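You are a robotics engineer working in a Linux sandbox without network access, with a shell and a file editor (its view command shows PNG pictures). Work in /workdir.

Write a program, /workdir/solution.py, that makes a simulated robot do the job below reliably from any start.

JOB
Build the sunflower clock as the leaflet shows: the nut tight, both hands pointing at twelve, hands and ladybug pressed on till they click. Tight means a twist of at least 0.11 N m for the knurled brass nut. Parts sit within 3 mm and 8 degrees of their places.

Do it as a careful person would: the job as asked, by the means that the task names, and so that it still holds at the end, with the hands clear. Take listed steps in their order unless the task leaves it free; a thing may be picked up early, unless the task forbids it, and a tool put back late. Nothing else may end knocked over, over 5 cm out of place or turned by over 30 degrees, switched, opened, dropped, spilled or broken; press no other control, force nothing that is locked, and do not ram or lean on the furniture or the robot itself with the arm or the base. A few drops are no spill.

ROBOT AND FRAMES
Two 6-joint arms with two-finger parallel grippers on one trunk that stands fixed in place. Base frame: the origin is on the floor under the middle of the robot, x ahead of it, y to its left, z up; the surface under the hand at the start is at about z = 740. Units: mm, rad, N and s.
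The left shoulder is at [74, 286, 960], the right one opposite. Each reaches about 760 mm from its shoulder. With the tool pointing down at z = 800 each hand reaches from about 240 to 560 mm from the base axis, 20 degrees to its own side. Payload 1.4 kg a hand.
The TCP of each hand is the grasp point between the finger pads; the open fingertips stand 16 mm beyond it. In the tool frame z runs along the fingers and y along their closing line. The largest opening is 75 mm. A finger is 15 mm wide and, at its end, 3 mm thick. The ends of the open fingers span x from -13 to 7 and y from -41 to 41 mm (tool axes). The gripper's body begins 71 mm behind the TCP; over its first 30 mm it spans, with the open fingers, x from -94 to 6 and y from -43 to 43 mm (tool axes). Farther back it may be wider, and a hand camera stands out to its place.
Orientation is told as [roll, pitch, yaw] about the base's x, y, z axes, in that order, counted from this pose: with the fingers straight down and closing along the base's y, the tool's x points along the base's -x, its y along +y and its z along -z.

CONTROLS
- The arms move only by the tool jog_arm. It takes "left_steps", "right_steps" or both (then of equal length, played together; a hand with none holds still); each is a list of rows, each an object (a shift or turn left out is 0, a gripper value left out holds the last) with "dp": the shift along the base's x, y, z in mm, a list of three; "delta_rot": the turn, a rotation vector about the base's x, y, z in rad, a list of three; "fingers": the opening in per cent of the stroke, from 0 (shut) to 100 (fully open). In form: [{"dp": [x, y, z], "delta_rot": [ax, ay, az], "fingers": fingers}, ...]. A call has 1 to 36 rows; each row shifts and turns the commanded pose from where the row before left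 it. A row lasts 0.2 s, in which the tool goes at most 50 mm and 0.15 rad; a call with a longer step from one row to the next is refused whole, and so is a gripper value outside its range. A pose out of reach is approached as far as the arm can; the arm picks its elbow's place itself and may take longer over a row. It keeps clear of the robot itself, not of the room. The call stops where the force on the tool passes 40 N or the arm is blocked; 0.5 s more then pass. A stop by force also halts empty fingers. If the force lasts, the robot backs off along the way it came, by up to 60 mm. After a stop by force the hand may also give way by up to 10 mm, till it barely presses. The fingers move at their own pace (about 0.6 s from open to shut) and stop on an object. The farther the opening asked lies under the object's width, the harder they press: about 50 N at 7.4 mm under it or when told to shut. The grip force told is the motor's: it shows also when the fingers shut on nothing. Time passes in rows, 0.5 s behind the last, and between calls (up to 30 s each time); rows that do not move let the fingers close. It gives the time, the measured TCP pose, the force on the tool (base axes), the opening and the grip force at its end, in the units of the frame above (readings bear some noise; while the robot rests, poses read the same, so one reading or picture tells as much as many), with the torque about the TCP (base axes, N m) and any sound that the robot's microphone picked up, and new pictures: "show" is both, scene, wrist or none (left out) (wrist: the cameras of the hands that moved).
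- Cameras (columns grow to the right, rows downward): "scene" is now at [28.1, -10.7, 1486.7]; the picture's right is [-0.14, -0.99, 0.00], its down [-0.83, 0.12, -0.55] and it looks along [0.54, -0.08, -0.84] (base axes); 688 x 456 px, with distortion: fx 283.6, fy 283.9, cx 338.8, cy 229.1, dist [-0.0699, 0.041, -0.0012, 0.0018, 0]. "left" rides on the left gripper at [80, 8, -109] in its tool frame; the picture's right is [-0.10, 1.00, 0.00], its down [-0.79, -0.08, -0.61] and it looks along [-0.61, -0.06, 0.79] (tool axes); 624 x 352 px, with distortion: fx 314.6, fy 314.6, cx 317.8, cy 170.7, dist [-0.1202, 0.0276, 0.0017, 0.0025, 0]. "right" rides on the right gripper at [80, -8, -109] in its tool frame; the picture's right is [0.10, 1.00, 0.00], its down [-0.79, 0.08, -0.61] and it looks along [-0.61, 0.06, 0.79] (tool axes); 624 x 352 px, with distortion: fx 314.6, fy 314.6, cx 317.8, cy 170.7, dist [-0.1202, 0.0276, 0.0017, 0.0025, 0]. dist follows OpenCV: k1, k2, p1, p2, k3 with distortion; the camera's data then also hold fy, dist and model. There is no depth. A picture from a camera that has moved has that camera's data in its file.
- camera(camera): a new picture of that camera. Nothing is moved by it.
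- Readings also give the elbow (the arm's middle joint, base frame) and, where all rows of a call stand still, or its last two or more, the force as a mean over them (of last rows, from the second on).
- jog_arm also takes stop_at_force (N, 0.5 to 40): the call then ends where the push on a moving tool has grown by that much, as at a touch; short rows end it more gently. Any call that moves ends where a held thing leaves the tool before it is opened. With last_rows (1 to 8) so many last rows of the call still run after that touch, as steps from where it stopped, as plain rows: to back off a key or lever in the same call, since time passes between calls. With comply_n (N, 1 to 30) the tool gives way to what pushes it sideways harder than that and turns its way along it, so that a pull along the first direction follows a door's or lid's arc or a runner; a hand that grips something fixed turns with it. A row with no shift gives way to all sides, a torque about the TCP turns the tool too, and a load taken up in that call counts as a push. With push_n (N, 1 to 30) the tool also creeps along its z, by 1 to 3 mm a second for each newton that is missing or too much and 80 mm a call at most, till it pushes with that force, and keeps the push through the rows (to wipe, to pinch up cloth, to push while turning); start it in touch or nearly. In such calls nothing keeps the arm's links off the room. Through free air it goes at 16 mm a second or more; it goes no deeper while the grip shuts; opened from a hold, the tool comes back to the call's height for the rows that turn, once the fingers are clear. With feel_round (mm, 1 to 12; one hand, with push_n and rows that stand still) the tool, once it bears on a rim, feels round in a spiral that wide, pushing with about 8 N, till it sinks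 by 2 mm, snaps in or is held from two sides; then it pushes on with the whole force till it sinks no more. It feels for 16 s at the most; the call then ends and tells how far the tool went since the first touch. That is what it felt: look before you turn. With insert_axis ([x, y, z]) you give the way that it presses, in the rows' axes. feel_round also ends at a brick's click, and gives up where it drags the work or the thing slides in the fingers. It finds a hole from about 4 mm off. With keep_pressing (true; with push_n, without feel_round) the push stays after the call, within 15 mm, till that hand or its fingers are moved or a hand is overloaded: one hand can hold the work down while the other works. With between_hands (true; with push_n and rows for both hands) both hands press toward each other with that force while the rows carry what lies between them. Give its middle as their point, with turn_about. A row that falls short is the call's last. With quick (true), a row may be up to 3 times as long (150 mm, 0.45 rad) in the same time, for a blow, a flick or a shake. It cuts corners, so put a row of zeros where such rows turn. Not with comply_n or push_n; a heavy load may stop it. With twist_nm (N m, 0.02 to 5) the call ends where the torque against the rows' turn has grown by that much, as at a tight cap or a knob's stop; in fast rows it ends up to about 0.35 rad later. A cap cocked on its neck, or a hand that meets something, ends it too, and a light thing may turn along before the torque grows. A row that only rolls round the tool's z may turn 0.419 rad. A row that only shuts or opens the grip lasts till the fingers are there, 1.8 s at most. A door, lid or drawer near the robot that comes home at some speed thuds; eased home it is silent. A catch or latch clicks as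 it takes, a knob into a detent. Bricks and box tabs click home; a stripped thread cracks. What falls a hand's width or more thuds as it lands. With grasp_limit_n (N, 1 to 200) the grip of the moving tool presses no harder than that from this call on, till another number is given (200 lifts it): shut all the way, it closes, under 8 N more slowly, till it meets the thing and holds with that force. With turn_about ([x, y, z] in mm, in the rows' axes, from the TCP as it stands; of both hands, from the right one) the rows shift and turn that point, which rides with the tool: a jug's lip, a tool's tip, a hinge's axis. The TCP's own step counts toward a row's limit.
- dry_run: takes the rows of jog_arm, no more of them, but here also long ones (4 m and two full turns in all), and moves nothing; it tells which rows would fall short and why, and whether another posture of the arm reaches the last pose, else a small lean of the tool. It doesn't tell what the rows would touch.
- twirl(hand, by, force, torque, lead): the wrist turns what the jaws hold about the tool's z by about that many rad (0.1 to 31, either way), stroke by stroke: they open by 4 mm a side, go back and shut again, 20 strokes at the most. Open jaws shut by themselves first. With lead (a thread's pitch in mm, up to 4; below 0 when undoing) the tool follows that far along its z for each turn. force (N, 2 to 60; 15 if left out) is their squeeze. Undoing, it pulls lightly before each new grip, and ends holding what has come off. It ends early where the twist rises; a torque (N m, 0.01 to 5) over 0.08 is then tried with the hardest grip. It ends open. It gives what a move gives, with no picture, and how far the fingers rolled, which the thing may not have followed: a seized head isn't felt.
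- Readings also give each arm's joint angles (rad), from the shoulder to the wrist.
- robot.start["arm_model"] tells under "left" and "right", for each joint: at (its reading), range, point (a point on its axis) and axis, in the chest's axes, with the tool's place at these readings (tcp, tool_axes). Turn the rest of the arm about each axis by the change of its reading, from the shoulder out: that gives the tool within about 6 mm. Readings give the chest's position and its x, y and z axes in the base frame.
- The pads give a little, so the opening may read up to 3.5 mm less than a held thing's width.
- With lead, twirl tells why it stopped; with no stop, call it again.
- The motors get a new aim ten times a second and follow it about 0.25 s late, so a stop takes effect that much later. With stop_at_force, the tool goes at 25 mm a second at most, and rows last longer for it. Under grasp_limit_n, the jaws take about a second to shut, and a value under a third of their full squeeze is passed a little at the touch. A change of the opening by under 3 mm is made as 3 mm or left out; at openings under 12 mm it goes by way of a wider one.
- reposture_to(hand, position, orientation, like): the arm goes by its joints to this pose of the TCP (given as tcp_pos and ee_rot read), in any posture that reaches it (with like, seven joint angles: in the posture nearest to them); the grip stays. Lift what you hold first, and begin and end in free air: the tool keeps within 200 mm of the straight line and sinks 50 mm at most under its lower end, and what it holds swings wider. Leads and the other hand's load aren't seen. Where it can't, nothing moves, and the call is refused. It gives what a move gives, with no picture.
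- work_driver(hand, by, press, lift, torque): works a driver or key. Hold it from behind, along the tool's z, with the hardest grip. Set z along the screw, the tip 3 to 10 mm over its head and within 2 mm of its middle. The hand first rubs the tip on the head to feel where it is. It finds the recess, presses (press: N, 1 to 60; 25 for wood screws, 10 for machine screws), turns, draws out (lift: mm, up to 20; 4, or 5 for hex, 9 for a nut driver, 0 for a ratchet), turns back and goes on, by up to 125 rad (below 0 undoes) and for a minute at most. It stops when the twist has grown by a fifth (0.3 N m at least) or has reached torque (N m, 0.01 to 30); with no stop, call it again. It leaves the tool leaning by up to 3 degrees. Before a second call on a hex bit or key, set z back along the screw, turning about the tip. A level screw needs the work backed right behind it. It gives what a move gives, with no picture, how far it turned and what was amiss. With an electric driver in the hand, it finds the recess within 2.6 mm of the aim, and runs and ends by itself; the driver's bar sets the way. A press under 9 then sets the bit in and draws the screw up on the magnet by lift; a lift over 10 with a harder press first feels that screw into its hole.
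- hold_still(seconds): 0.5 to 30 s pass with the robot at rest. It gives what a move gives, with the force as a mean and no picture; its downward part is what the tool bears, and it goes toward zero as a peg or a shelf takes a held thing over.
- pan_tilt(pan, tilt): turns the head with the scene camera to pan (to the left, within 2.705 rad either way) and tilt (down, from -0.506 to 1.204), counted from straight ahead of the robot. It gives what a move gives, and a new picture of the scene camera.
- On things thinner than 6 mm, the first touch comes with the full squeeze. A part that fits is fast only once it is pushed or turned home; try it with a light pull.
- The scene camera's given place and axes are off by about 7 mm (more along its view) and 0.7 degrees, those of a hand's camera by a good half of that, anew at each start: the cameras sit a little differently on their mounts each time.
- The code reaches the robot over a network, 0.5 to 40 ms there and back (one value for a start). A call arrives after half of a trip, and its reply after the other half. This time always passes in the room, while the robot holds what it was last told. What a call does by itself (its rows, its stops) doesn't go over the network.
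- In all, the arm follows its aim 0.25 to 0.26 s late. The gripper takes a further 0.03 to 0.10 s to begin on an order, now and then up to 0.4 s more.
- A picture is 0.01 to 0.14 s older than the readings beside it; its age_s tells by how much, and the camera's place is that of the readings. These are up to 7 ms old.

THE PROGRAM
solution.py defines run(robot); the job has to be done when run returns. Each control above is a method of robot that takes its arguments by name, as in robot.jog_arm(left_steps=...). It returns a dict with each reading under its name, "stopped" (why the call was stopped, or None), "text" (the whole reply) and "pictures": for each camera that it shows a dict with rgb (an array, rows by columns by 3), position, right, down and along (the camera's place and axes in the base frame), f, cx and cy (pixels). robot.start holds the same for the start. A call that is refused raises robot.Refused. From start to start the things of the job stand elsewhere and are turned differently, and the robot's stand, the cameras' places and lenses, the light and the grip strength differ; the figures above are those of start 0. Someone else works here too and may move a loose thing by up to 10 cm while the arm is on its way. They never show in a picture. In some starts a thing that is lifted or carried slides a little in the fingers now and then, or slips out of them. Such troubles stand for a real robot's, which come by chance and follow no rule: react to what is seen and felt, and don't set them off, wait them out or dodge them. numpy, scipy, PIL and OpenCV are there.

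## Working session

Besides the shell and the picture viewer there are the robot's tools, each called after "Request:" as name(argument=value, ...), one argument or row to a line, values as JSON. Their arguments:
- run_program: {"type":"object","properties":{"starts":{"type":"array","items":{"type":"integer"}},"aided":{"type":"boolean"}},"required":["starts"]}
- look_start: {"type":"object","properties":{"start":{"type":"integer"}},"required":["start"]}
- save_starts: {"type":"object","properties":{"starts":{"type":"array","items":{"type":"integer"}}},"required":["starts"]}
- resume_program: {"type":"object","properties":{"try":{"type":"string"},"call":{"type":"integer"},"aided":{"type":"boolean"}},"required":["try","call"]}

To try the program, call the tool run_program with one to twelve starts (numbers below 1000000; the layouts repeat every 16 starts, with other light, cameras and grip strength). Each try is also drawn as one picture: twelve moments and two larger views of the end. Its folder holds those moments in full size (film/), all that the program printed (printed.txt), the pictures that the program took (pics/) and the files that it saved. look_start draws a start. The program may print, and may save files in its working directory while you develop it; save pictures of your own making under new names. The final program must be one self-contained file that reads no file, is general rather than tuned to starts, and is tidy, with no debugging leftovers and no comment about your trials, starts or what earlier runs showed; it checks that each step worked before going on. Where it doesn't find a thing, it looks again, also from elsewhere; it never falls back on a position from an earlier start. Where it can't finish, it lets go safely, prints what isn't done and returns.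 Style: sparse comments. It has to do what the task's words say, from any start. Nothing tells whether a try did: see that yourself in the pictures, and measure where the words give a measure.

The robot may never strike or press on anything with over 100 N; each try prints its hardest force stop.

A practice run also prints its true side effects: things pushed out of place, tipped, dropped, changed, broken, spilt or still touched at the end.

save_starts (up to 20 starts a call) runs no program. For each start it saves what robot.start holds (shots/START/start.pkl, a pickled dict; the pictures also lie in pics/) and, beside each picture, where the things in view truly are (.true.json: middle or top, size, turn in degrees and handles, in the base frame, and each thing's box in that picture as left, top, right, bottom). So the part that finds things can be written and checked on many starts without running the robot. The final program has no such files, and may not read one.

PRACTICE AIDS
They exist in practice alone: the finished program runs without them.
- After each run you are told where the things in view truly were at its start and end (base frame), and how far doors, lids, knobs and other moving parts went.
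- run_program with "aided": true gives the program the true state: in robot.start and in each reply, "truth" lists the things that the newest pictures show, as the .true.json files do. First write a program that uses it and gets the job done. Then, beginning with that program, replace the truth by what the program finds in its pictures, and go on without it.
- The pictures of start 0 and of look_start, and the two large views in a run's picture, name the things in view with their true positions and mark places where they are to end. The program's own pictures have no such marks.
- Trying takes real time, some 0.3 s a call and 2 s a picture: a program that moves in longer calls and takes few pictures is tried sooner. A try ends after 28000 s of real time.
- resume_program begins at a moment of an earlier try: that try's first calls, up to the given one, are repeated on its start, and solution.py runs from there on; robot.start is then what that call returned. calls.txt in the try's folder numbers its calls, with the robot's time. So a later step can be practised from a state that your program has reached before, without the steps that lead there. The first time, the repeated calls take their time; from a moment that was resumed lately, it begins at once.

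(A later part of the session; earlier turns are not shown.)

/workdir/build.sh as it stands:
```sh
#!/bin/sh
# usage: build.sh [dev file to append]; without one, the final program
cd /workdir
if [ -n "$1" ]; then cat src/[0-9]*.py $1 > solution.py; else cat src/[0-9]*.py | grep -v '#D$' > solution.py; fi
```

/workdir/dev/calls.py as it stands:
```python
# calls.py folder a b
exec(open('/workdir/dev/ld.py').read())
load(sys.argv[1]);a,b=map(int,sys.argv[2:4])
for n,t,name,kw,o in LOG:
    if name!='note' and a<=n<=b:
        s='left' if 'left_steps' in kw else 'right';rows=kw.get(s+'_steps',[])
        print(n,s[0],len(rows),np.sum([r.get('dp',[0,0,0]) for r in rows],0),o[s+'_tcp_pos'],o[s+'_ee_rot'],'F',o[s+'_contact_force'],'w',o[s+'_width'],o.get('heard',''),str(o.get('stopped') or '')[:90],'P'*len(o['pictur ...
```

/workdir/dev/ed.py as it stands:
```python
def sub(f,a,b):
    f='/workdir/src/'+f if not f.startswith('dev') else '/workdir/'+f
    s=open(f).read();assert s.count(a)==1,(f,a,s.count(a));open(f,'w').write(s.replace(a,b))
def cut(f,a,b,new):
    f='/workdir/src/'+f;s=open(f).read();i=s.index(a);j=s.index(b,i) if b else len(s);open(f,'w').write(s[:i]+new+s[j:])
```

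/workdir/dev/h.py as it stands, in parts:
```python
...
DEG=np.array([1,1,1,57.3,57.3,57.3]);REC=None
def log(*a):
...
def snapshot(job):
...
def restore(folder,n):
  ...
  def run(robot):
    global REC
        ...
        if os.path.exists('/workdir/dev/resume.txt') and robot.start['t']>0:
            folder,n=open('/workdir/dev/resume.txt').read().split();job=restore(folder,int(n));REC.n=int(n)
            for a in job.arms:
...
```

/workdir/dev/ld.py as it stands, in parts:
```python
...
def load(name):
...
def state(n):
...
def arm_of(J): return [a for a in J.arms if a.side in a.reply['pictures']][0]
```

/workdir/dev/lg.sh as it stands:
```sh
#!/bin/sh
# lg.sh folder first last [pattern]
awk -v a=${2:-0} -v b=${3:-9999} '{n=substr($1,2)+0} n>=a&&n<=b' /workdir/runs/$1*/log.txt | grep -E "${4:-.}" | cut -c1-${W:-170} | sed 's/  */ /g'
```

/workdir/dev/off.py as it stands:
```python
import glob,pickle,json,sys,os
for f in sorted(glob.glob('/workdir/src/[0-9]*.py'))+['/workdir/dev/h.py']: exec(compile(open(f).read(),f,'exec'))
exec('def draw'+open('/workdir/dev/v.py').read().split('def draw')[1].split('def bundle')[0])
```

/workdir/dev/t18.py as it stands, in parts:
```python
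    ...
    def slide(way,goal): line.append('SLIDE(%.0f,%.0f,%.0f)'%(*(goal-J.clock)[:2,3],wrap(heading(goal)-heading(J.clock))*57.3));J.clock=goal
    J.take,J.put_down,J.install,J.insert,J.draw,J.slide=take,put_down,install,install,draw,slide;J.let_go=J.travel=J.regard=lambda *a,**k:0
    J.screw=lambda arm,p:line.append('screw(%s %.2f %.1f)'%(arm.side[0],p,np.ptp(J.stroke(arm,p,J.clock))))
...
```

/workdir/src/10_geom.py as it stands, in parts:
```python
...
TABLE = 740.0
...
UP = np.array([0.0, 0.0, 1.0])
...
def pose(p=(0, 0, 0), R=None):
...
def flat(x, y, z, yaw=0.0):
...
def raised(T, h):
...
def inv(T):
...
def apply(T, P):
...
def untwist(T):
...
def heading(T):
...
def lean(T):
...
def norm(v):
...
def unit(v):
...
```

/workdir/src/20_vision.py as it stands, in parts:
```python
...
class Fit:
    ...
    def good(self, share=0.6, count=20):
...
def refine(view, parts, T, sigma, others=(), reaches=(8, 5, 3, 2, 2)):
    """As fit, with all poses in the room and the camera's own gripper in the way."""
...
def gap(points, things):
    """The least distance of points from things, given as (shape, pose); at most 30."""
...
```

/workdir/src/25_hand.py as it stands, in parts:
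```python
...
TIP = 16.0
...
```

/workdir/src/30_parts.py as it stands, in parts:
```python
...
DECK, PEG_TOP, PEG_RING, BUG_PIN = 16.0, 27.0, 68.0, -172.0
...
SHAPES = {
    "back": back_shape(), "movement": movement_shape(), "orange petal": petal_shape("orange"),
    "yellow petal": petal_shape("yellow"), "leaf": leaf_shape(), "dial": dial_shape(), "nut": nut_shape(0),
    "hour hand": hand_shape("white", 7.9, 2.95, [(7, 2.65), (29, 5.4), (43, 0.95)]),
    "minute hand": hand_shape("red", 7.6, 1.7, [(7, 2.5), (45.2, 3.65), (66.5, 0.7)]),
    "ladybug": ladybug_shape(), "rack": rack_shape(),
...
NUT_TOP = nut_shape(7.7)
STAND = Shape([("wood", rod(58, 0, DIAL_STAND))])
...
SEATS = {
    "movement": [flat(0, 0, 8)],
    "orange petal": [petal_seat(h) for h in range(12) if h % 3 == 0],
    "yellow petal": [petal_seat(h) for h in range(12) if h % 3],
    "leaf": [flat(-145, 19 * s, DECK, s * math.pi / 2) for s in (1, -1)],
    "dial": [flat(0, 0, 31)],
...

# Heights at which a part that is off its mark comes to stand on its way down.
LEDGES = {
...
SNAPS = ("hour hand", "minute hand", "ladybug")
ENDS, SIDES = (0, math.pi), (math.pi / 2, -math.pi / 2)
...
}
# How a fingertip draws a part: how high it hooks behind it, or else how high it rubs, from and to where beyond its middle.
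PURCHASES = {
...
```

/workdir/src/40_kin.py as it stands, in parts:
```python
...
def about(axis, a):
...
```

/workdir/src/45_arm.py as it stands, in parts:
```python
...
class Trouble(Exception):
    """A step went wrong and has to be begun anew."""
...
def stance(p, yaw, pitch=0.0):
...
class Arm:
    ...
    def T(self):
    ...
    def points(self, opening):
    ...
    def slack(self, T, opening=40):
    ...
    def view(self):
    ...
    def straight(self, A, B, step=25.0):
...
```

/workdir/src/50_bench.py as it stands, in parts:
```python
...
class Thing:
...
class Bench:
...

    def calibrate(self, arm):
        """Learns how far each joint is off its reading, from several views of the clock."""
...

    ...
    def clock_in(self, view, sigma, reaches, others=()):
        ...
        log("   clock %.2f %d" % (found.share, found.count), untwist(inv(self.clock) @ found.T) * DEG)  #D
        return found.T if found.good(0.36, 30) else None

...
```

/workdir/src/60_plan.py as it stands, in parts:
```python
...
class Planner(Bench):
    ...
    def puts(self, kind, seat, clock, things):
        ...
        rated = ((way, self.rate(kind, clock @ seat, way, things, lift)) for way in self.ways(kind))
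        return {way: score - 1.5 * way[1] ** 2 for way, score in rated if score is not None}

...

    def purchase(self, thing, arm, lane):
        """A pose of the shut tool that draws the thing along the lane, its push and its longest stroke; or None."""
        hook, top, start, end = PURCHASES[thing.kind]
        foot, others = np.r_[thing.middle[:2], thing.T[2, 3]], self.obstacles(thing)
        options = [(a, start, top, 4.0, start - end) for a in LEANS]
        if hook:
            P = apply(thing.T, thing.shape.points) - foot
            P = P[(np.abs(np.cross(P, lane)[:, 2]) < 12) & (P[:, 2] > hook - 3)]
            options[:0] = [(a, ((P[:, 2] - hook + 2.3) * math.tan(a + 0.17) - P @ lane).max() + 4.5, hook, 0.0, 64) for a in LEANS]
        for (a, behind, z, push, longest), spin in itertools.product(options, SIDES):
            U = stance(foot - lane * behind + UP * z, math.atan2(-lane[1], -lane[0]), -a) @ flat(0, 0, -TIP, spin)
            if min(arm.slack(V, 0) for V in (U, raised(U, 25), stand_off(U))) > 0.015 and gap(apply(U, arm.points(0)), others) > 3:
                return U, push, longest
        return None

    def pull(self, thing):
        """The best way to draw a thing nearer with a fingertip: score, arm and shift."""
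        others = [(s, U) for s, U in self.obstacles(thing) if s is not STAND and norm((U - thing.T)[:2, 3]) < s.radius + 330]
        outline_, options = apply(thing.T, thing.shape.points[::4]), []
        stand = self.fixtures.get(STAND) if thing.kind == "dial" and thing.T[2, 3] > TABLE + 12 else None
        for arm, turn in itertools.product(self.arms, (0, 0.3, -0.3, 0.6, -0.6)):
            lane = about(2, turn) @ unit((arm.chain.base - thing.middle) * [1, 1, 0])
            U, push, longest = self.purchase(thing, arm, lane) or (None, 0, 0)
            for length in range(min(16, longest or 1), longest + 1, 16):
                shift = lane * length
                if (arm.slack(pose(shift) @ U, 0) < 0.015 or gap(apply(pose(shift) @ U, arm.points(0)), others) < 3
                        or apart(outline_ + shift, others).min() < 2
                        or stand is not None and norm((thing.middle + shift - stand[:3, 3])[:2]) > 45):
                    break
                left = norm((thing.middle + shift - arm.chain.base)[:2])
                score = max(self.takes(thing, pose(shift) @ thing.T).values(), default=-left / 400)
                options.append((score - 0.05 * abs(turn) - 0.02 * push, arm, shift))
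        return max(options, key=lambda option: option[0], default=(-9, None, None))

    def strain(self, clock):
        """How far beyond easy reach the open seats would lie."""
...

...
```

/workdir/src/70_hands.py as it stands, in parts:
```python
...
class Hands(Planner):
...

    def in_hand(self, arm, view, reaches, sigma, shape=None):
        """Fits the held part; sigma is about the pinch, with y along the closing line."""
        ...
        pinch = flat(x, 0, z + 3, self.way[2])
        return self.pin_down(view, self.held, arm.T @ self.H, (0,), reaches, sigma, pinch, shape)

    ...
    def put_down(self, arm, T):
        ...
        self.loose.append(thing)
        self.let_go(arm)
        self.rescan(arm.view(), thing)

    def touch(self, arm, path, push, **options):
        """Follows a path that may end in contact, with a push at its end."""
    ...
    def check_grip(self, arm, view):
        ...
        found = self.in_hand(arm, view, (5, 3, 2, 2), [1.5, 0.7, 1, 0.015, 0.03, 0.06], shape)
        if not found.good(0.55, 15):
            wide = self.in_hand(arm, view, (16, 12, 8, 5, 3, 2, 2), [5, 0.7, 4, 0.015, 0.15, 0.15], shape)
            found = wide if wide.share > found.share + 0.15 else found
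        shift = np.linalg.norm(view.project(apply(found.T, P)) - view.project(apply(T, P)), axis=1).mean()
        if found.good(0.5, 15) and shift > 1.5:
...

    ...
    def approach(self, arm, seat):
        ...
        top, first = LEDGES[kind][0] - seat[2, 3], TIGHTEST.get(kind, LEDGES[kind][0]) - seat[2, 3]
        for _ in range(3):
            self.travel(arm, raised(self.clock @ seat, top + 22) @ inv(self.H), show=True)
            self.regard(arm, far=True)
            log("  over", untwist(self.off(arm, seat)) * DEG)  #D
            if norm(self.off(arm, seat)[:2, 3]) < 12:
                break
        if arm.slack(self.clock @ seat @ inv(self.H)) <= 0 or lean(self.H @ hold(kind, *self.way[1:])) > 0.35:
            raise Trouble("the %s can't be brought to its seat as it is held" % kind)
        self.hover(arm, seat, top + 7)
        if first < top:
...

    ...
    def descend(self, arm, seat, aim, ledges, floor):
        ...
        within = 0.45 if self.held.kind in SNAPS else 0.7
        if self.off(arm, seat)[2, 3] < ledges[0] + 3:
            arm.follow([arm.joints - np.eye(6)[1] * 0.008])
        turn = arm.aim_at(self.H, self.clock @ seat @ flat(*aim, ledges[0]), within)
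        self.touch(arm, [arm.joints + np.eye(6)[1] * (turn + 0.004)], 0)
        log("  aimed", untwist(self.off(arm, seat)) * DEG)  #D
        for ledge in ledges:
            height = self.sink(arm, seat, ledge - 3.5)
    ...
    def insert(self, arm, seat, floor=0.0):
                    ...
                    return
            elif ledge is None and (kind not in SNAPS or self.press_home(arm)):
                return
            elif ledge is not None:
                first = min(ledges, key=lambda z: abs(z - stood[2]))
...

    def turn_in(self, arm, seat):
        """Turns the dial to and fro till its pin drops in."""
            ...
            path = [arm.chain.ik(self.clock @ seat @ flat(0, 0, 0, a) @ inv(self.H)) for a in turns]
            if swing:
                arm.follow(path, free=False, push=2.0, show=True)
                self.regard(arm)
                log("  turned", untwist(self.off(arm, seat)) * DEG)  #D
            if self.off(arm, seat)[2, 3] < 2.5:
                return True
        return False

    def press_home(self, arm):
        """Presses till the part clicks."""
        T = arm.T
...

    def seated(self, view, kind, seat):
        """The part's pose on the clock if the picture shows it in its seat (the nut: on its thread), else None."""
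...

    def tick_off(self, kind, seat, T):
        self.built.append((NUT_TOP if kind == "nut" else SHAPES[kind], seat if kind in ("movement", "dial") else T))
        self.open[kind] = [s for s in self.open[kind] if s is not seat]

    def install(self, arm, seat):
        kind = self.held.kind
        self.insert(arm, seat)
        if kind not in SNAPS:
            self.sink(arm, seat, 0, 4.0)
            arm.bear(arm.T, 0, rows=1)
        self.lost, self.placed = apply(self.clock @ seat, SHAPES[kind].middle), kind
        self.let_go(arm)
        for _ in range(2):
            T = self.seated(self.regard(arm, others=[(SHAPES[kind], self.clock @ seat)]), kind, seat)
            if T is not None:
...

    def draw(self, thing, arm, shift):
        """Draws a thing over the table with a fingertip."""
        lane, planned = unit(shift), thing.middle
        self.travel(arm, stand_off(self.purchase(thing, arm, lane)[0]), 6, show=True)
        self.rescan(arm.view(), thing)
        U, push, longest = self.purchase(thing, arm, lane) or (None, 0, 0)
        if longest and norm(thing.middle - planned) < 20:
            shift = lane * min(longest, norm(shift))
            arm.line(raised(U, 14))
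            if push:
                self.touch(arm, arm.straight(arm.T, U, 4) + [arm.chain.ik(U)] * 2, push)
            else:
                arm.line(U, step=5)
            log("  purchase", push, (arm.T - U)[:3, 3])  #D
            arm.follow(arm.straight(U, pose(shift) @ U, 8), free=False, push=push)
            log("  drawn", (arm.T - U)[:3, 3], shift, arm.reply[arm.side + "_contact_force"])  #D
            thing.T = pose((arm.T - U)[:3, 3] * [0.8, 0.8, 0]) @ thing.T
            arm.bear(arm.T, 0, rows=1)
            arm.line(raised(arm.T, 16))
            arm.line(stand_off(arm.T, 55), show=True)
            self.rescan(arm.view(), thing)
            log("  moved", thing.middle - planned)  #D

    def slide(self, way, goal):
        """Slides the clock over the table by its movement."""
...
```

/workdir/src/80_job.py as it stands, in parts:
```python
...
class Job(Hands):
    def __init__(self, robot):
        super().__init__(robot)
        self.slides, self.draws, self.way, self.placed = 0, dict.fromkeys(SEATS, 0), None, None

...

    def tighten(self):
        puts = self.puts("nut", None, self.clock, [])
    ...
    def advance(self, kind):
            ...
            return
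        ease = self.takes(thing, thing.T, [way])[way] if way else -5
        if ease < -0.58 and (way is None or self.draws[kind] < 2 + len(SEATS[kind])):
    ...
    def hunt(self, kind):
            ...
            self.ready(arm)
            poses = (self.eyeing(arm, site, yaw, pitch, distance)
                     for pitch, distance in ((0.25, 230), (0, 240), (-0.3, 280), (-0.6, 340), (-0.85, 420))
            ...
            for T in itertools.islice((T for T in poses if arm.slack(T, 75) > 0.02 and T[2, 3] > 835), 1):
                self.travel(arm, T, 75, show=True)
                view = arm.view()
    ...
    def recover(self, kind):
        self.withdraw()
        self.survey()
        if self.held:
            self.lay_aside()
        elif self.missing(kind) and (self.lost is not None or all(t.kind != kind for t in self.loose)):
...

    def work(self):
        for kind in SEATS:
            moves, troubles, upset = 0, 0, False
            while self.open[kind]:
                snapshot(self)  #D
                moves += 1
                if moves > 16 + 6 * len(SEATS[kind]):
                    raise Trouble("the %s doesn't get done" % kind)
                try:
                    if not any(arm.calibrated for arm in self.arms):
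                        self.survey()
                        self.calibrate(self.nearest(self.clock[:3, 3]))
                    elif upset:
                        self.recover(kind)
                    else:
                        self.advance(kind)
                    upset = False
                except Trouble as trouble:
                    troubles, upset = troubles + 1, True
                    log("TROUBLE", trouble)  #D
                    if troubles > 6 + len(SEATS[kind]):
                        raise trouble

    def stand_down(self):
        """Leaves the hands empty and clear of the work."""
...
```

```bash
cd /workdir && cat > /tmp/e.py <<'E'
exec(open('/workdir/dev/ed.py').read())
f='30_parts.py'
cut(f,"# How a fingertip draws a part",None,'''# Petals and leaves droop over the board's edge, this far from their holes.
BRINKS = {"orange petal": 18.0, "yellow petal": 18.0, "leaf": 10.0}
''')
f='60_plan.py'
sub(f,"        return {way: score - 1.5 * way[1] ** 2 for way, score in rated if score is not None}",
"""        hiding = 4.0 if kind == "dial" else 1.5
        return {way: score - hiding * way[1] ** 2 for way, score in rated if score is not None}""")
cut(f,"    def purchase(self","    def strain(self",'''    def purchase(self, thing, arm, lane):
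        """A pose of the shut tool with its tip on the thing's top, as far along as it gets, to draw it along the lane."""
        top = min(thing.shape.top, 22)
        P = apply(thing.T, thing.shape.points[np.abs(thing.shape.points[:, 2] - top + 1) < 1.3])
        foot, others = np.r_[thing.middle[:2], P[:, 2].max()], self.obstacles(thing)
        along = ((foot - P) @ lane)[np.abs(np.cross(P - foot, lane)[:, 2]) < 7]
        for behind, a, spin in itertools.product(np.arange(along.max() + 3, along.min() + 5, -7), LEANS, SIDES):
            U = stance(foot - lane * behind, math.atan2(-lane[1], -lane[0]), -a) @ flat(0, 0, -TIP, spin)
            if min(arm.slack(V, 0) for V in (U, raised(U, 25), stand_off(U))) > 0.02:
                P = apply(U, arm.points(0))
                if gap(P - UP * 10, others) > 4 and gap(P + UP * 2, [(thing.shape, thing.T)]) > 0:
                    return U
        return None

    def pull(self, thing):
        """The best way to draw a thing nearer with a fingertip: score, arm and shift."""
        others = [(s, U) for s, U in self.obstacles(thing) if s is not STAND and norm((U - thing.T)[:2, 3]) < s.radius + 330]
        outline_, options = apply(thing.T, thing.shape.points[::4]), []
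        stand = self.fixtures.get(STAND) if thing.kind == "dial" and thing.T[2, 3] > TABLE + 12 else None
        for arm, turn in itertools.product(self.arms, (0, 0.3, -0.3, 0.6, -0.6)):
            lane = about(2, turn) @ unit((arm.chain.base - thing.middle) * [1, 1, 0])
            U = self.purchase(thing, arm, lane)
            for shift in np.outer((14, 28, 40, 54), lane) if U is not None else ():
                if (arm.slack(pose(shift) @ U, 0) < 0.015 or gap(apply(pose(shift - UP * 10) @ U, arm.points(0)), others) < 4
                        or apart(outline_ + shift, others).min() < 2
                        or stand is not None and norm((thing.middle + shift - stand[:3, 3])[:2]) > 42):
                    break
                left = norm((thing.middle + shift - arm.chain.base)[:2])
                score = max(self.takes(thing, pose(shift) @ thing.T).values(), default=-left / 400)
                options.append((score - 0.05 * abs(turn), arm, shift))
        return max(options, key=lambda option: option[0], default=(-9, None, None))

''')
f='70_hands.py'
cut(f,"    def draw(self","    def slide(self",'''    def draw(self, thing, arm, shift):
        """Draws a thing over the table with a fingertip on its top."""
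        lane, planned = unit(shift), thing.middle
        U = self.purchase(thing, arm, lane)
        self.travel(arm, stand_off(U), 6, show=True)
        self.rescan(arm.view(), thing)
        if norm(thing.middle - planned) > 18:
            return
        arm.line(raised(pose(thing.middle - planned) @ U, 20), step=12, show=True)
        found = self.pin_down(arm.view(), thing, thing.T, sigma=[6, 6, 4, 0.01, 0.01, 0.1])
        U = pose(apply(found.T if found.good(0.45, 12) else thing.T, thing.shape.middle) - planned) @ U
        path = arm.straight(arm.T, U, 5)
        self.touch(arm, path + path[-1:] * 2, 4.0)
        log("  purchase", (arm.T - U)[:3, 3], lean(U) * 57.3, arm.reply[arm.side + "_contact_force"])  #D
        start = arm.T
        arm.follow(arm.straight(U, pose(shift) @ U, 8), free=False, push=4.0)
        log("  drawn", (arm.T - start)[:3, 3], shift, arm.reply[arm.side + "_contact_force"])  #D
        thing.T = pose(lane * ((arm.T - start)[:3, 3] @ lane)) @ thing.T
        arm.bear(arm.T, 0, rows=2)
        arm.line(raised(arm.T, 25), step=12)

''')
sub(f,'''        if not found.good(0.55, 15):
            wide = self.in_hand(arm, view, (16, 12, 8, 5, 3, 2, 2), [5, 0.7, 4, 0.015, 0.15, 0.15], shape)
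            found = wide if wide.share > found.share + 0.15 else found
''','''        if not found.good(0.85, 15):
            wide = [self.in_hand(arm, view, (16, 12, 8, 5, 3, 2, 2), [5, 0.7, 4, 0.015, 0.15, 0.15], shape)]
            wide += [self.in_hand(arm, view, (8, 5, 3, 2, 2), [1.5, 0.7, 1, 0.015, 0.1, 0.06], shape, a) for a in (0.2, -0.2)]
            found = max([found] + wide, key=lambda f: f.share + 0.15 * (f is found))
''')
sub(f,"def in_hand(self, arm, view, reaches, sigma, shape=None):","def in_hand(self, arm, view, reaches, sigma, shape=None, tipped=0.0):")
sub(f,"        return self.pin_down(view, self.held, arm.T @ self.H, (0,), reaches, sigma, pinch, shape)",
"""        T = arm.T @ self.H @ pinch @ pose(R=about(1, tipped)) @ inv(pinch)
        return self.pin_down(view, self.held, T, (0,), reaches, sigma, pinch, shape)""")
sub(f,'''        if self.off(arm, seat)[2, 3] < ledges[0] + 3:
            arm.follow([arm.joints - np.eye(6)[1] * 0.008])
        turn = arm.aim_at(self.H, self.clock @ seat @ flat(*aim, ledges[0]), within)
        self.touch(arm, [arm.joints + np.eye(6)[1] * (turn + 0.004)], 0)
        log("  aimed", untwist(self.off(arm, seat)) * DEG)  #D
''','''        for _ in range(3):
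            if self.off(arm, seat)[2, 3] < ledges[0] + 3:
                arm.follow([arm.joints - np.eye(6)[1] * 0.01])
            turn = arm.aim_at(self.H, self.clock @ seat @ flat(*aim, ledges[0]), within)
            self.touch(arm, [arm.joints + np.eye(6)[1] * (turn + 0.004)], 0)
            log("  aimed", aim, untwist(self.off(arm, seat)) * DEG)  #D
            if norm(self.off(arm, seat)[:2, 3] - aim) < 1.6 or self.off(arm, seat)[2, 3] < ledges[0] - 2.8:
                break
''')
sub(f,'''            elif ledge is None and (kind not in SNAPS or self.press_home(arm)):
                return
''','''            elif ledge is None and (self.press_home(arm) if kind in SNAPS else kind == "nut" or self.bed_in(arm, seat)):
                return
''')
sub(f,'''    def turn_in(self''','''    def bed_in(self, arm, seat):
        """Presses the part down lightly, and sees that it has gone down and not merely tipped in the fingers."""
        self.sink(arm, seat, 0, 4.0)
        arm.bear(arm.T, 0, rows=1, show=True)
        before = self.H
        self.check_grip(arm, arm.view())
        log("  bedded", untwist(self.off(arm, seat)) * DEG)  #D
        return self.off(arm, seat)[2, 3] < 4.5 and lean(inv(before) @ self.H) < 0.17

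    def turn_in(self''')
sub(f,'''            if swing:
                arm.follow(path, free=False, push=2.0, show=True)
                self.regard(arm)
                log("  turned", untwist(self.off(arm, seat)) * DEG)  #D
            if self.off(arm, seat)[2, 3] < 2.5:
                return True
        return False
''','''            if swing:
                arm.follow(path, free=False, push=2.5)
                log("  turned", untwist(self.off(arm, seat)) * DEG)  #D
            if self.off(arm, seat)[2, 3] < 2.5:
                self.sink(arm, seat, 0, 4.0)
                arm.bear(arm.T, 0, rows=1)
                self.built = [(s, seat_of(s, T) if s in (SHAPES["orange petal"], SHAPES["yellow petal"]) else T) for s, T in self.built]
                return True
        return False
''')
cut(f,"    def seated(self","    def tick_off",'''    def settled(self, view, kind, seat, others, wide=False):
        """The best fit of a part about its seat, and how it lies there as seen from the brink that it may droop over."""
        shape, sigma, reaches = SHAPES[kind], [1, 1, 0.7, 0.02, 0.06, 0.06], (6, 4, 3, 2, 2)
        if kind == "nut":
            shape, sigma, reaches = NUT_TOP, [0.7, 0.7, 4, 0.02, 0.02, 0.01], (9,) + reaches
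        elif kind in SNAPS:
            sigma = [1, 1, 0.3, 0.02, 0.02, 0.1]
        elif wide:
            sigma, reaches = [4, 4, 3, 0.1, 0.15, 0.15], (14, 10) + reaches
        brink = pose((BRINKS.get(kind, 0), 0, 3.5 * (kind == "nut")))
        starts = [self.clock @ seat @ brink @ pose(R=about(1, a)) for a in ((0.12, 0, 0.26) if kind in BRINKS else (0,))]
        fits = [refine(view, [(shape, pose((-brink[0, 3], 0, 0)))], T, sigma, others, reaches) for T in starts]
        found = max(fits, key=lambda f: f.share + 0.05 * (f is fits[0]))
        E = inv(self.clock @ seat @ brink) @ found.T
        log("  settled %s %.2f %d" % (kind, found.share, found.count), untwist(E) * DEG)  #D
        sits = norm(E[:2, 3]) < 2.8 and abs(E[2, 3]) < (7 if kind == "nut" else 3) and lean(E) < 0.36 and abs(heading(E)) < 0.14
        found.T = seat @ brink @ (pose(R=E[:3, :3]) if sits and kind != "nut" else E) @ pose((-brink[0, 3], 0, 0))
        return found, sits

    def seated(self, view, kind, seat):
        """The part's pose on the clock if the picture shows it in its seat (the nut: on its thread), else None."""
        found, sits = self.settled(view, kind, seat, [(s, self.clock @ T) for s, T in self.built])
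        return found.T if sits and found.good(0.3 if kind == "movement" else 0.4, 12) else None

    def inspect(self, view):
        """Notes how the petals and leaves droop; one that has left its seat counts as loose again."""
        for entry in [(s, T) for s, T in self.built if KINDS[s] in BRINKS]:
            rest = [(s, T) for s, T in self.built if T is not entry[1]]
            kind, seat, others = KINDS[entry[0]], seat_of(*entry), [(s, self.clock @ T) for s, T in rest]
            found, sits = self.settled(view, kind, seat, others)
            if sits and found.good(0.6, 20):
                self.built = rest + [(entry[0], found.T)]
            elif found.count > 30 * found.share:
                astray, sits = self.settled(view, kind, seat, others, wide=True)
                if not sits and astray.good(max(0.7, found.share + 0.25), 35):
                    self.built = rest
                    self.open[kind].append(seat)
                    self.loose.append(Thing(kind, self.clock @ astray.T))

''')
sub(f,'''        self.insert(arm, seat)
        if kind not in SNAPS:
            self.sink(arm, seat, 0, 4.0)
            arm.bear(arm.T, 0, rows=1)
''','''        self.insert(arm, seat)
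''')
sub(f,"T = self.seated(self.regard(arm, others=[(SHAPES[kind], self.clock @ seat)]), kind, seat)","T = self.seated(self.regard(arm, kind == \"dial\", [(SHAPES[kind], self.clock @ seat)]), kind, seat)")
sub(f,'''        self.let_go(arm)
        self.regard(arm, far=True)

    def twist_on''','''        self.let_go(arm)
        self.inspect(self.regard(arm, far=True))

    def twist_on''')
sub(f,'''        self.open[kind] = [s for s in self.open[kind] if s is not seat]
''','''        self.open[kind] = [s for s in self.open[kind] if not np.array_equal(s, seat)]
''')
f='30_parts.py'
sub(f,'''# Heights at which a part''','''KINDS = {NUT_TOP: "nut", **{shape: kind for kind, shape in SHAPES.items()}}


def seat_of(shape, T):
    return min(SEATS[KINDS[shape]], key=lambda seat: norm((seat - T)[:3, 3]))


# Heights at which a part''')
f='50_bench.py'
sub(f,"        return found.T if found.good(0.36, 30) else None","""        if self.held and self.held.kind == "dial" and not found.good(0.3, 30) and found.count < 70 * found.share + 1:
            return self.clock
        return found.T if found.good(0.3, 30) else None""")
sub(f,'''    def calibrate(self, arm):''','''    def vantage(self, arm, site, yaws):
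        """A pose that looks at the site as steeply as the arm can, from the first of these sides that serves; or None."""
        poses = (self.eyeing(arm, site, yaw, pitch, distance)
                 for pitch, distance in ((0.25, 240), (0, 260), (-0.3, 280), (-0.6, 340), (-0.85, 420)) for yaw in yaws)
        return next((T for T in poses if arm.slack(T, 75) > 0.02 and T[2, 3] > 835), None)

    def calibrate(self, arm):''')
f='80_job.py'
cut(f,"            poses = (self.eyeing(arm, site, yaw, pitch, distance)","                self.travel(arm, T, 75, show=True)",'''            if (T := self.vantage(arm, site, np.roll([0, 1.0, -1.0], n))) is not None:
''')
sub(f,"self.slides, self.draws, self.way, self.placed = 0, dict.fromkeys(SEATS, 0), None, None",
"""self.slides, self.draws, self.inspected = 0, dict.fromkeys(SEATS, 0), False
        self.way = self.placed = None""")
sub(f,'''        ease = self.takes(thing, thing.T, [way])''','''        if kind == "dial" and not self.inspected:
            return self.look_over()
        ease = self.takes(thing, thing.T, [way])''')
sub(f,'''    def tighten(self):''','''    def look_over(self):
        """Inspects the petals and leaves from two sides before the dial covers them."""
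        arm = self.nearest(self.clock[:3, 3])
        self.ready(arm)
        for side in (1, -1):
            if (T := self.vantage(arm, apply(self.clock, (0, 0, DECK)), (0.8 * side, 0.4 * side, 0))) is not None:
                self.travel(arm, T, 75, show=True)
                self.inspect(self.regard(arm, far=True))
        self.inspected = not any(self.open[kind] for kind in BRINKS)

    def tighten(self):''')
cut(f,"    def work(self):","    def stand_down",'''    def work(self):
        moves, troubles, upset = dict.fromkeys(SEATS, 0), dict.fromkeys(SEATS, 0), False
        while kind := next((kind for kind in SEATS if self.open[kind]), None):
            snapshot(self)  #D
            moves[kind] += 1
            if moves[kind] > 18 + 6 * len(SEATS[kind]):
                raise Trouble("the %s doesn't get done" % kind)
            try:
                if not any(arm.calibrated for arm in self.arms):
                    self.survey()
                    self.calibrate(self.nearest(self.clock[:3, 3]))
                elif upset:
                    self.recover(kind)
                else:
                    self.advance(kind)
                upset = False
            except Trouble as trouble:
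                troubles[kind], upset = troubles[kind] + 1, True
                log("TROUBLE", trouble)  #D
                if troubles[kind] > 7 + len(SEATS[kind]):
                    raise

''')
sub(f,'''        self.withdraw()
        self.survey()
''','''        self.withdraw()
        self.survey()
        self.inspected = False
''')
sub('dev/h.py',"job=restore(folder,int(n));REC.n=int(n)","job=restore(folder,int(n));REC.n=int(n);job.__dict__.setdefault('inspected',False)")
E
python /tmp/e.py; cat > /tmp/a.py <<'E'
os_=__import__('os');os_.environ['V']='1'
exec(open('/workdir/dev/ld.py').read())
load('031_start24')
for n in (463,470):
    J=state(n);arm=arm_of(J);t0=time.time();v=J.regard(arm,True);J.inspect(v);J.regard(arm,True);print(time.time()-t0,[(k,len(s)) for k,s in J.open.items()])
E
python /tmp/a.py; dev/lg.sh 031_start24 470 482
```

```text
   clock 0.54 521 [ 0.1  1.1 -3.  -0.7  0.5 -0.2]
  settled orange petal 0.91 82 [-0.2 -0.5  0.4 -0.1  0.8  0.2]
  settled orange petal 0.88 64 [ 0.4 -0.5  0.1  0.1  3.9 -3. ]
  settled orange petal 0.00 0 [ 0.   0.  -0.   0.   6.9 -0. ]
  settled orange petal 1.00 84 [ 0.1  0.3  0.1 -0.   9.8  0.3]
  settled yellow petal 1.00 27 [-0.3  0.5  0.1 -0.   5.   0.1]
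  settled yellow petal 0.00 0 [ 0.   0.  -0.  -0.   6.9 -0. ]
  settled yellow petal 1.00 53 [-0.1  0.6  0.1 -0.2  4.8  0.5]
  settled yellow petal 0.80 57 [-0.5  0.4 -0.2 -0.1 13.2 -0.4]
  settled yellow petal 0.82 55 [ 0.1  0.9 -0.1 -0.1  8.6  1.2]
  settled yellow petal 0.00 0 [-0.   0.  -0.  -0.   6.9 -0. ]
  settled yellow petal 0.98 63 [0.2 0.3 0.1 0.1 7.3 0.9]
  settled yellow petal 0.97 55 [ 0.4 -0.2  0.2 -0.1  5.2 -1.4]
  settled leaf 0.96 74 [-0.2 -0.5  0.   0.   6.9 -0.3]
  settled leaf 0.89 32 [-0.4  0.7  0.3  0.1  6.7 -0.6]
   clock 0.78 710 [ 0.2  0.4  0.5  0.1  0.2 -0.1]
1.2938780784606934 [('movement', 0), ('orange petal', 0), ('yellow petal', 0), ('leaf', 0), ('dial', 1), ('nut', 1), ('hour hand', 1), ('minute hand', 1), ('ladybug', 1)]
   clock 0.35 323 [-0.9  1.   2.5  0.9  0.5 -1.5]
  settled orange petal 0.86 75 [-0.4 -1.2 -0.   0.2  1.4 -3.1]
  settled orange petal 0.96 59 [ 0.6 -0.7  0.3 -0.   4.2 -3. ]
  settled orange petal 0.00 0 [ 0.   0.  -0.  -0.   6.9  0. ]
  settled orange petal 0.95 71 [-0.1  0.1  0.2 -0.2 10.2  0.2]
  settled yellow petal 0.98 61 [-0.9 -0.6 -0.1 -0.   9.2 -0.8]
  settled yellow petal 0.08 1 [ 0.  -0.1 -0.   0.1  6.8  0.7]
  settled yellow petal 1.00 38 [-0.1 -0.1  0.  -0.2  7.6 -1.5]
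  settled yellow petal 0.94 36 [-0.6  0.6 -0.3  0.1 13.7  0.5]
  settled yellow petal 0.84 21 [-0.2  0.1 -0.1 -0.   8.1  1. ]
  settled yellow petal 0.89 30 [-0.3  0.8 -0.1 -0.2  7.9  1.3]
  settled yellow petal 0.99 52 [ 0.3 -0.4  0.4  0.2  8.1 -0.5]
  settled yellow petal 1.00 89 [-0.6  0.4 -0.2  0.1 10.   0.3]
  settled leaf 0.90 62 [-0.2  0.2 -0.4  0.1  6.6 -0.7]
  settled leaf 0.71 28 [-0.3 -0.3 -0.2  0.1  6.4 -0.5]
   clock 0.71 621 [-0.2 -0.2 -0.7 -0.8 -0.3 -0. ]
2.92234468460083 [('movement', 0), ('orange petal', 0), ('yellow petal', 0), ('leaf', 0), ('dial', 1), ('nut', 1), ('hour hand', 1), ('minute hand', 1), ('ladybug', 1)]
[470] clock 0.35 323 [-0.9 1. 2.5 0.9 0.5 -1.5]
[470] TROUBLE the clock isn't where it was
[475] survey [] [('nut', array([ 371., -375.])), ('hou', array([ 409., -353.])), ('min', array([ 446., -332.])), ('dia', array([ 660., -406.])), ('lad', array([ 586., -19
[475] PLAN dial [ 659.8 -406.2] ('right', -0.63, 0.0) seat [0. 0.] via None
[476] dial lead 0.24
[476] dial 1.00 124 [ 8.8 -11.7 0.1 -0.1 -0.3 9.4]
[477] dial lead 0.25
[477] dial 1.00 115 [ 0.4 0.5 -0. 0.1 0.2 0.3]
[478] miss [ 0.3 -0.3 0.3 0. 0.1 0.2]
[479] dial lead 0.22
[479] dial 0.96 101 [ 0.5 -0. 0.2 0.1 -0.3 -0.1]
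[480] clock 0.75 21 [-0.4 0.1 -2.5 0.1 -0.1 -1. ]
[480] TROUBLE the clock isn't where it was
```

```bash
cd /workdir && cat > /tmp/e.py <<'E'
exec(open('/workdir/dev/ed.py').read())
sub('70_hands.py',"""        sits = norm(E[:2, 3]) < 2.8 and abs(E[2, 3]) < (7 if kind == "nut" else 3) and lean(E) < 0.36 and abs(heading(E)) < 0.14
""","""        sits = norm(E[:2, 3]) < 2.8 and abs(E[2, 3]) < (7 if kind == "nut" else 3) and lean(E) < 0.36
        sits &= kind in SNAPS or abs(heading(E)) < 0.14
""")
E
python /tmp/e.py; sed -i 's/J.let_go=J.travel=J.regard=lambda \*a,\*\*k:0/J.let_go=J.travel=J.regard=J.inspect=lambda *a,**k:0/' dev/t18.py; (python dev/t18.py 7 8 9 > /tmp/o1 & python dev/t18.py 11 15 > /tmp/o2; wait; cat /tmp/o1 /tmp/o2); ./build.sh dev/h.py; echo "/workdir/runs/031_start24 90" > dev/resume.txt; echo 135 > dev/limit.txt
```

```text
7 r=464 h=-17: | R | R2 L-2 l l R4 R4 | L2 L4 l R2 l-2 R2 l4 R l8 R DRAG(621,14) R6 l8 R4 | R - | R4 | R screw(r 0.00 4.2) | R | R | - 7s
8 r=523 h=0: | R | l R L4 l6 R SLIDE(-60,-80,-52) DRAG(693,54) r8 R | L4 L4 l l2 R R l R l R2 l5 R2 DRAG(632,54) r5 R4 | R - | r6 R-2 | R screw(r 0.00 4.2) | R | R | r5 R 9s
9 r=512 h=163: | R2 | SLIDE(-100,-60,-23) R L2 l2 R l R2 | L2 L-2 L l4 R2 l5 R DRAG(688,54) l6 R DRAG(654,54) l8 R - | R R2 | r8 R | R screw(r 0.00 4.2) | R | R | R5 9s
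11 r=538 h=0: | R-2 | R SLIDE(-100,-80,-52) R5 l4 R l6 R | R2 R-2 L4 L4 l4 R l4 R l5 R2 DRAG(688,54) l6 R2 | R4 - | r5 R-2 | R screw(r 0.00 4.2) | R | R | DRAG(652,54) r6 R 11s
15 r=516 h=1: | R5 | R l2 R l6 R-2 SLIDE(-80,0,-52) DRAG(681,40) l8 R | R R5 L4 L4 l R r8 R2 l R l R2 | R - | FAIL | R screw(r 0.00 4.2) | R | R | R 7s
```

Request:
resume_program(
  try="031_start24",
  call=90,
  aided=true,
)

```text
start 24: the program ran to its end; ended at 332 s after 47 calls; force stops 1, the hardest at 40 N; side effects: none; picture: runs/033_start24/film.png
truly, at the start (base frame, mm): green clock back middle [485.0, -79.0, 758.0], turned -90.0 degrees; black clock movement middle [531.0, -255.0, 772.0], turned -69.0 degrees; orange petal middle [612.0, 78.0, 747.0], turned 117.0 degrees; yellow petal middle [526.0, 129.0, 747.0], turned -135.0 degrees; yellow petal middle [361.0, 390.0, 747.0], turned -135.0 degrees; orange petal middle [497.0, 334.0, 747.0], turned 16.0 degrees; yellow petal middle [638.0, 210.0, 747.0], turned 151.0 degrees; yellow petal middle [535.0, 398.0, 747.0], turned -168.0 degrees; orange petal middle [422.0, 146.0, 747.0], turned -17.0 degrees; yellow petal middle [499.0, 217.0, 747.0], turned 85.0 degrees; yellow petal middle [349.0, 199.0, 747.0], turned -97.0 degrees; orange petal middle [695.0, -23.0, 747.0], turned 88.0 degrees; yellow petal middle [449.0, 427.0, 747.0], turned -117.0 degrees; yellow petal middle [675.0, -154.0, 747.0], turned -52.0 degrees; brown clock dial middle [675.0, -415.0, 771.0], turned -80.0 degrees; green leaf middle [375.0, -266.0, 747.0], turned -25.0 degrees
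truly, at the end (base frame, mm): green clock back middle [485.0, -79.0, 758.0], turned -90.0 degrees; black clock movement middle [534.0, -78.0, 780.0], turned -90.0 degrees; orange petal middle [534.0, 11.0, 763.0], turned 90.0 degrees; yellow petal middle [526.0, 129.0, 747.0], turned -135.0 degrees; yellow petal middle [361.0, 390.0, 747.0], turned -135.0 degrees; orange petal middle [535.0, -168.0, 763.0], turned -90.0 degrees; yellow petal middle [638.0, 210.0, 747.0], turned 151.0 degrees; yellow petal middle [535.0, 398.0, 747.0], turned -168.0 degrees; orange petal middle [445.0, -78.0, 763.0], turned -180.0 degrees; yellow petal middle [499.0, 217.0, 747.0], turned 85.0 degrees; yellow petal middle [349.0, 199.0, 747.0], turned -97.0 degrees; orange petal middle [675.0, -24.0, 756.0], turned 31.0 degrees; yellow petal middle [449.0, 427.0, 747.0], turned -117.0 degrees; yellow petal middle [675.0, -154.0, 747.0], turned -52.0 degrees; brown clock dial middle [675.0, -415.0, 771.0], turned -80.0 degrees; green leaf middle [375.0, -266.0, 747.0], turned -25.0 degrees
halted
real 222 s, 137 calls
```

```bash
cd /workdir && dev/lg.sh 033 0 999; python dev/calls.py 033 91 103 | cut -c1-220
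```

```text
[90] PLAN orange petal [684.9 -35.4] None seat [68. 0.] via None
[90] DRAW left [-38.9 37.4 0. ] -5.00 -0.47
[91] yellow petal 0.97 0.43 58 [12. -3. 0.2 0.1 0.3 -7.3]
[91] orange petal 0.98 0.37 69 [-3.4 -2.4 1.5 -0. 0.1 -0.2]
[92] orange petal 0.05 2 [ 1.2 -4.7 -1. 0. 0. 0.4]
[93] purchase [ 2.6 -1.3 1.1] 137.03825905069513 [-0.8, 0.2, 6.7]
[94] drawn [-46.8 38.8 -11.2] [-38.9 37.4 0. ] [5.3, -3.3, 0.2]
[96] PLAN orange petal [643.5 3.1] ('left', -0.75, -1.57) seat [68. 0.] via [388.8 80. ]
[98] orange petal 0.00 0.00 0 [ 0. -0.3 0.1 0. -0. -0.3]
[98] orange petal 0.08 0.21 8 [ 39. 2.1 -0.7 -0. -0. 174.3]
[98] TROUBLE the orange petal isn't where it was
[103] survey [] [('nut', array([ 371., -375.])), ('hou', array([ 409., -353.])), ('min', array([ 446., -332.])), ('ora', array([683., -39.])), ('yel', array([363., 413.])
[103] PLAN orange petal [683.1 -39.4] None seat [68. 0.] via None
[103] DRAW left [-38.7 37.7 0. ] -5.00 -0.50
[104] yellow petal 0.91 0.49 58 [ 3.4 -8. -0.5 0.1 0.4 22.1]
[104] orange petal 0.94 0.29 67 [ 1.8 -1.2 -0.9 -0. 0. -1.7]
[105] orange petal 0.86 39 [-1.6 -4.3 1.4 -0. 0. -0. ]
[106] TROUBLE the left arm was stopped: stopped in row 12 (left hand): the force on the tool passed its limit at 40 N (the readings are from after the stop); the commande
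[111] survey [] [('nut', array([ 371., -375.])), ('hou', array([ 409., -353.])), ('min', array([ 446., -332.])), ('ora', array([683., -39.])), ('yel', array([363., 413.])
[111] PLAN orange petal [683.1 -39.4] None seat [68. 0.] via None
[111] DRAW left [-38.7 37.7 0. ] -5.00 -0.50
[112] yellow petal 0.95 0.47 60 [ 3.8 -8.2 -0.3 0.1 0.4 22.2]
[112] orange petal 0.98 0.27 69 [ 1.5 -1.4 -0.5 -0. 0.1 -1.5]
[113] orange petal 0.12 5 [-0.4 -3.9 -1. 0. -0. 2.2]
[114] purchase [-1.4 0.3 -5. ] 137.03825905069513 [2.7, -1.6, 4.5]
[115] drawn [-44.9 38. -4.9] [-38.7 37.7 0. ] [-0.1, -0.4, 1.1]
[117] PLAN orange petal [642.4 3.1] ('left', -0.75, -1.57) seat [68. 0.] via [388.8 80. ]
[119] orange petal 0.03 0.00 2 [ 0.1 2.6 -0.6 -0. -0. -0.9]
[119] orange petal 0.98 0.71 72 [ 2.9 12.1 -0.5 -0.4 -0.1 -0.8]
[119] PLAN orange petal [684. -37.2] None seat [68. 0.] via None
[119] DRAW left [-48.2 24.4 0. ] -5.00 -0.46
[120] orange petal 0.96 0.32 88 [-1.7 1.4 -1.7 -0. 0.1 0.6]
[121] orange petal 0.95 85 [-0.3 -2.4 0.1 -0.1 0. 0.2]
[122] purchase [2.2 0.1 1.5] 128.44325905069513 [0.4, -0.2, 5.2]
[123] drawn [-54.4 26.7 -10.6] [-48.2 24.4 0. ] [2.9, -2.7, 0.8]
[125] PLAN orange petal [628.6 -11.5] ('left', -0.75, -1.57) seat [68. 0.] via [388.8 80. ]
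[127] orange petal 0.00 0.00 0 [ 0. -0. -0. 0. 0. 0.]
[127] orange petal 0.86 0.80 64 [ -3.8 -10. 1.8 -0.1 -0. -0.4]
[127] PLAN orange petal [681.7 -41. ] None seat [68. 0.] via None
[127] DRAW left [-38.6 37.8 0. ] -5.00 -0.49
[128] yellow petal 0.87 0.42 56 [ 4.5 -8. -0.6 0.1 0.4 22. ]
[128] orange petal 0.89 0.37 61 [-3.1 -5. -1.7 -0. -0.1 1.7]
[129] orange petal 0.03 2 [ 0.8 -0.6 -0.4 0. 0. 0. ]
[130] purchase [-1.3 0.5 -1.7] 137.03825905069513 [-7.2, 3.4, 7.8]
[131] drawn [-42.1 35.4 -9.6] [-38.6 37.8 0. ] [4.0, -2.0, 1.4]
[133] PLAN orange petal [647.5 -5.8] ('left', -0.75, -1.57) seat [68. 0.] via [388.8 80. ]
[133] DRAW left [-36. 17.5 0. ] -0.59 -0.36
[135] orange petal 0.05 0.04 4 [-0.7 0.9 0. -0. 0. 0.5]
[135] orange petal 0.58 0.37 52 [-3.2 0. 1.6 -0.1 -0.1 -2.4]
[135] orange petal 0.59 0.47 53 [-1.1 1.9 1.7 -0.1 -0.1 -1.2]
[135] PLAN orange petal [654.8 -33. ] None seat [68. 0.] via None
[135] DRAW right [-25.5 -11.5 0. ] -5.00 -1.61
[137] orange petal 0.26 0.14 18 [ 2.3 -5.6 0.6 0. 0. 0.1]
[137] orange petal 0.30 0.22 19 [ 1.4 -0.2 -0. 0. 0. 2. ]
[137] orange petal 0.27 0.16 17 [ 1.1 0.7 -0.4 0. 0. -1.4]
[137] TROUBLE the orange petal isn't where it was
91 l 14 [103.4 -10.7  14.3] [645.4, -7.5, 845.6] [0.843, 0.026, -2.39] F [3.0, -0.4, -1.4] w 6.6   P
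92 l 17 [ 44.2 -30.3 -58.1] [694.0, -39.9, 813.3] [0.861, 0.035, -2.395] F [-7.1, 3.0, 1.4] w 6.6   P
93 l 7 [-21.8  11.7 -66.6] [696.2, -40.7, 791.5] [0.853, 0.035, -2.388] F [-0.8, 0.2, 6.7] w 6.5   
94 l 22 [-29.6  43.1  28.7] [651.6, 3.0, 779.1] [0.818, 0.023, -2.389] F [5.3, -3.3, 0.2] w 6.5   
95 l 3 [ 12.9 -11.3  18.3] [651.5, 2.2, 779.9] [0.817, 0.023, -2.391] F [-3.0, 2.2, 0.7] w 6.6   
96 l 4 [ 0.1 -0.9 35.7] [653.0, 2.0, 808.3] [0.826, 0.026, -2.391] F [1.9, -1.0, -1.0] w 6.6   
97 l 1 [ 3.5 -1.3 27.1] [652.1, 3.8, 824.5] [0.815, 0.023, -2.391] F [-1.1, 0.1, -0.6] w 6.6   
98 l 20 [-56.4   3.3   5.7] [599.3, 5.9, 836.5] [-0.056, -0.817, -0.049] F [2.9, -1.8, 0.5] w 74.6   P
99 l 2 [  0.2   2.3 -11.1] [599.5, 6.7, 835.3] [-0.058, -0.815, -0.047] F [-1.1, 1.0, -0.2] w 74.6   
100 l 1 [0 0 0] [599.5, 6.7, 835.3] [-0.058, -0.815, -0.047] F [-0.5, 0.1, -1.1] w 74.6   
101 l 1 [ 2.3 -0.6 34.5] [598.7, 8.2, 856.9] [-0.061, -0.817, -0.042] F [2.5, -1.5, -1.1] w 74.6   
102 l 24 [-402.   507.3   88.3] [201.7, 515.9, 957.8] [0.033, -0.084, 0.26] F [0.0, 0.2, 0.9] w 74.6   
103 r 0 0.0 [136.3, -534.6, 961.3] [-0.028, -0.037, -1.255] F [0.2, -0.8, 0.9] w 49.5   P
```

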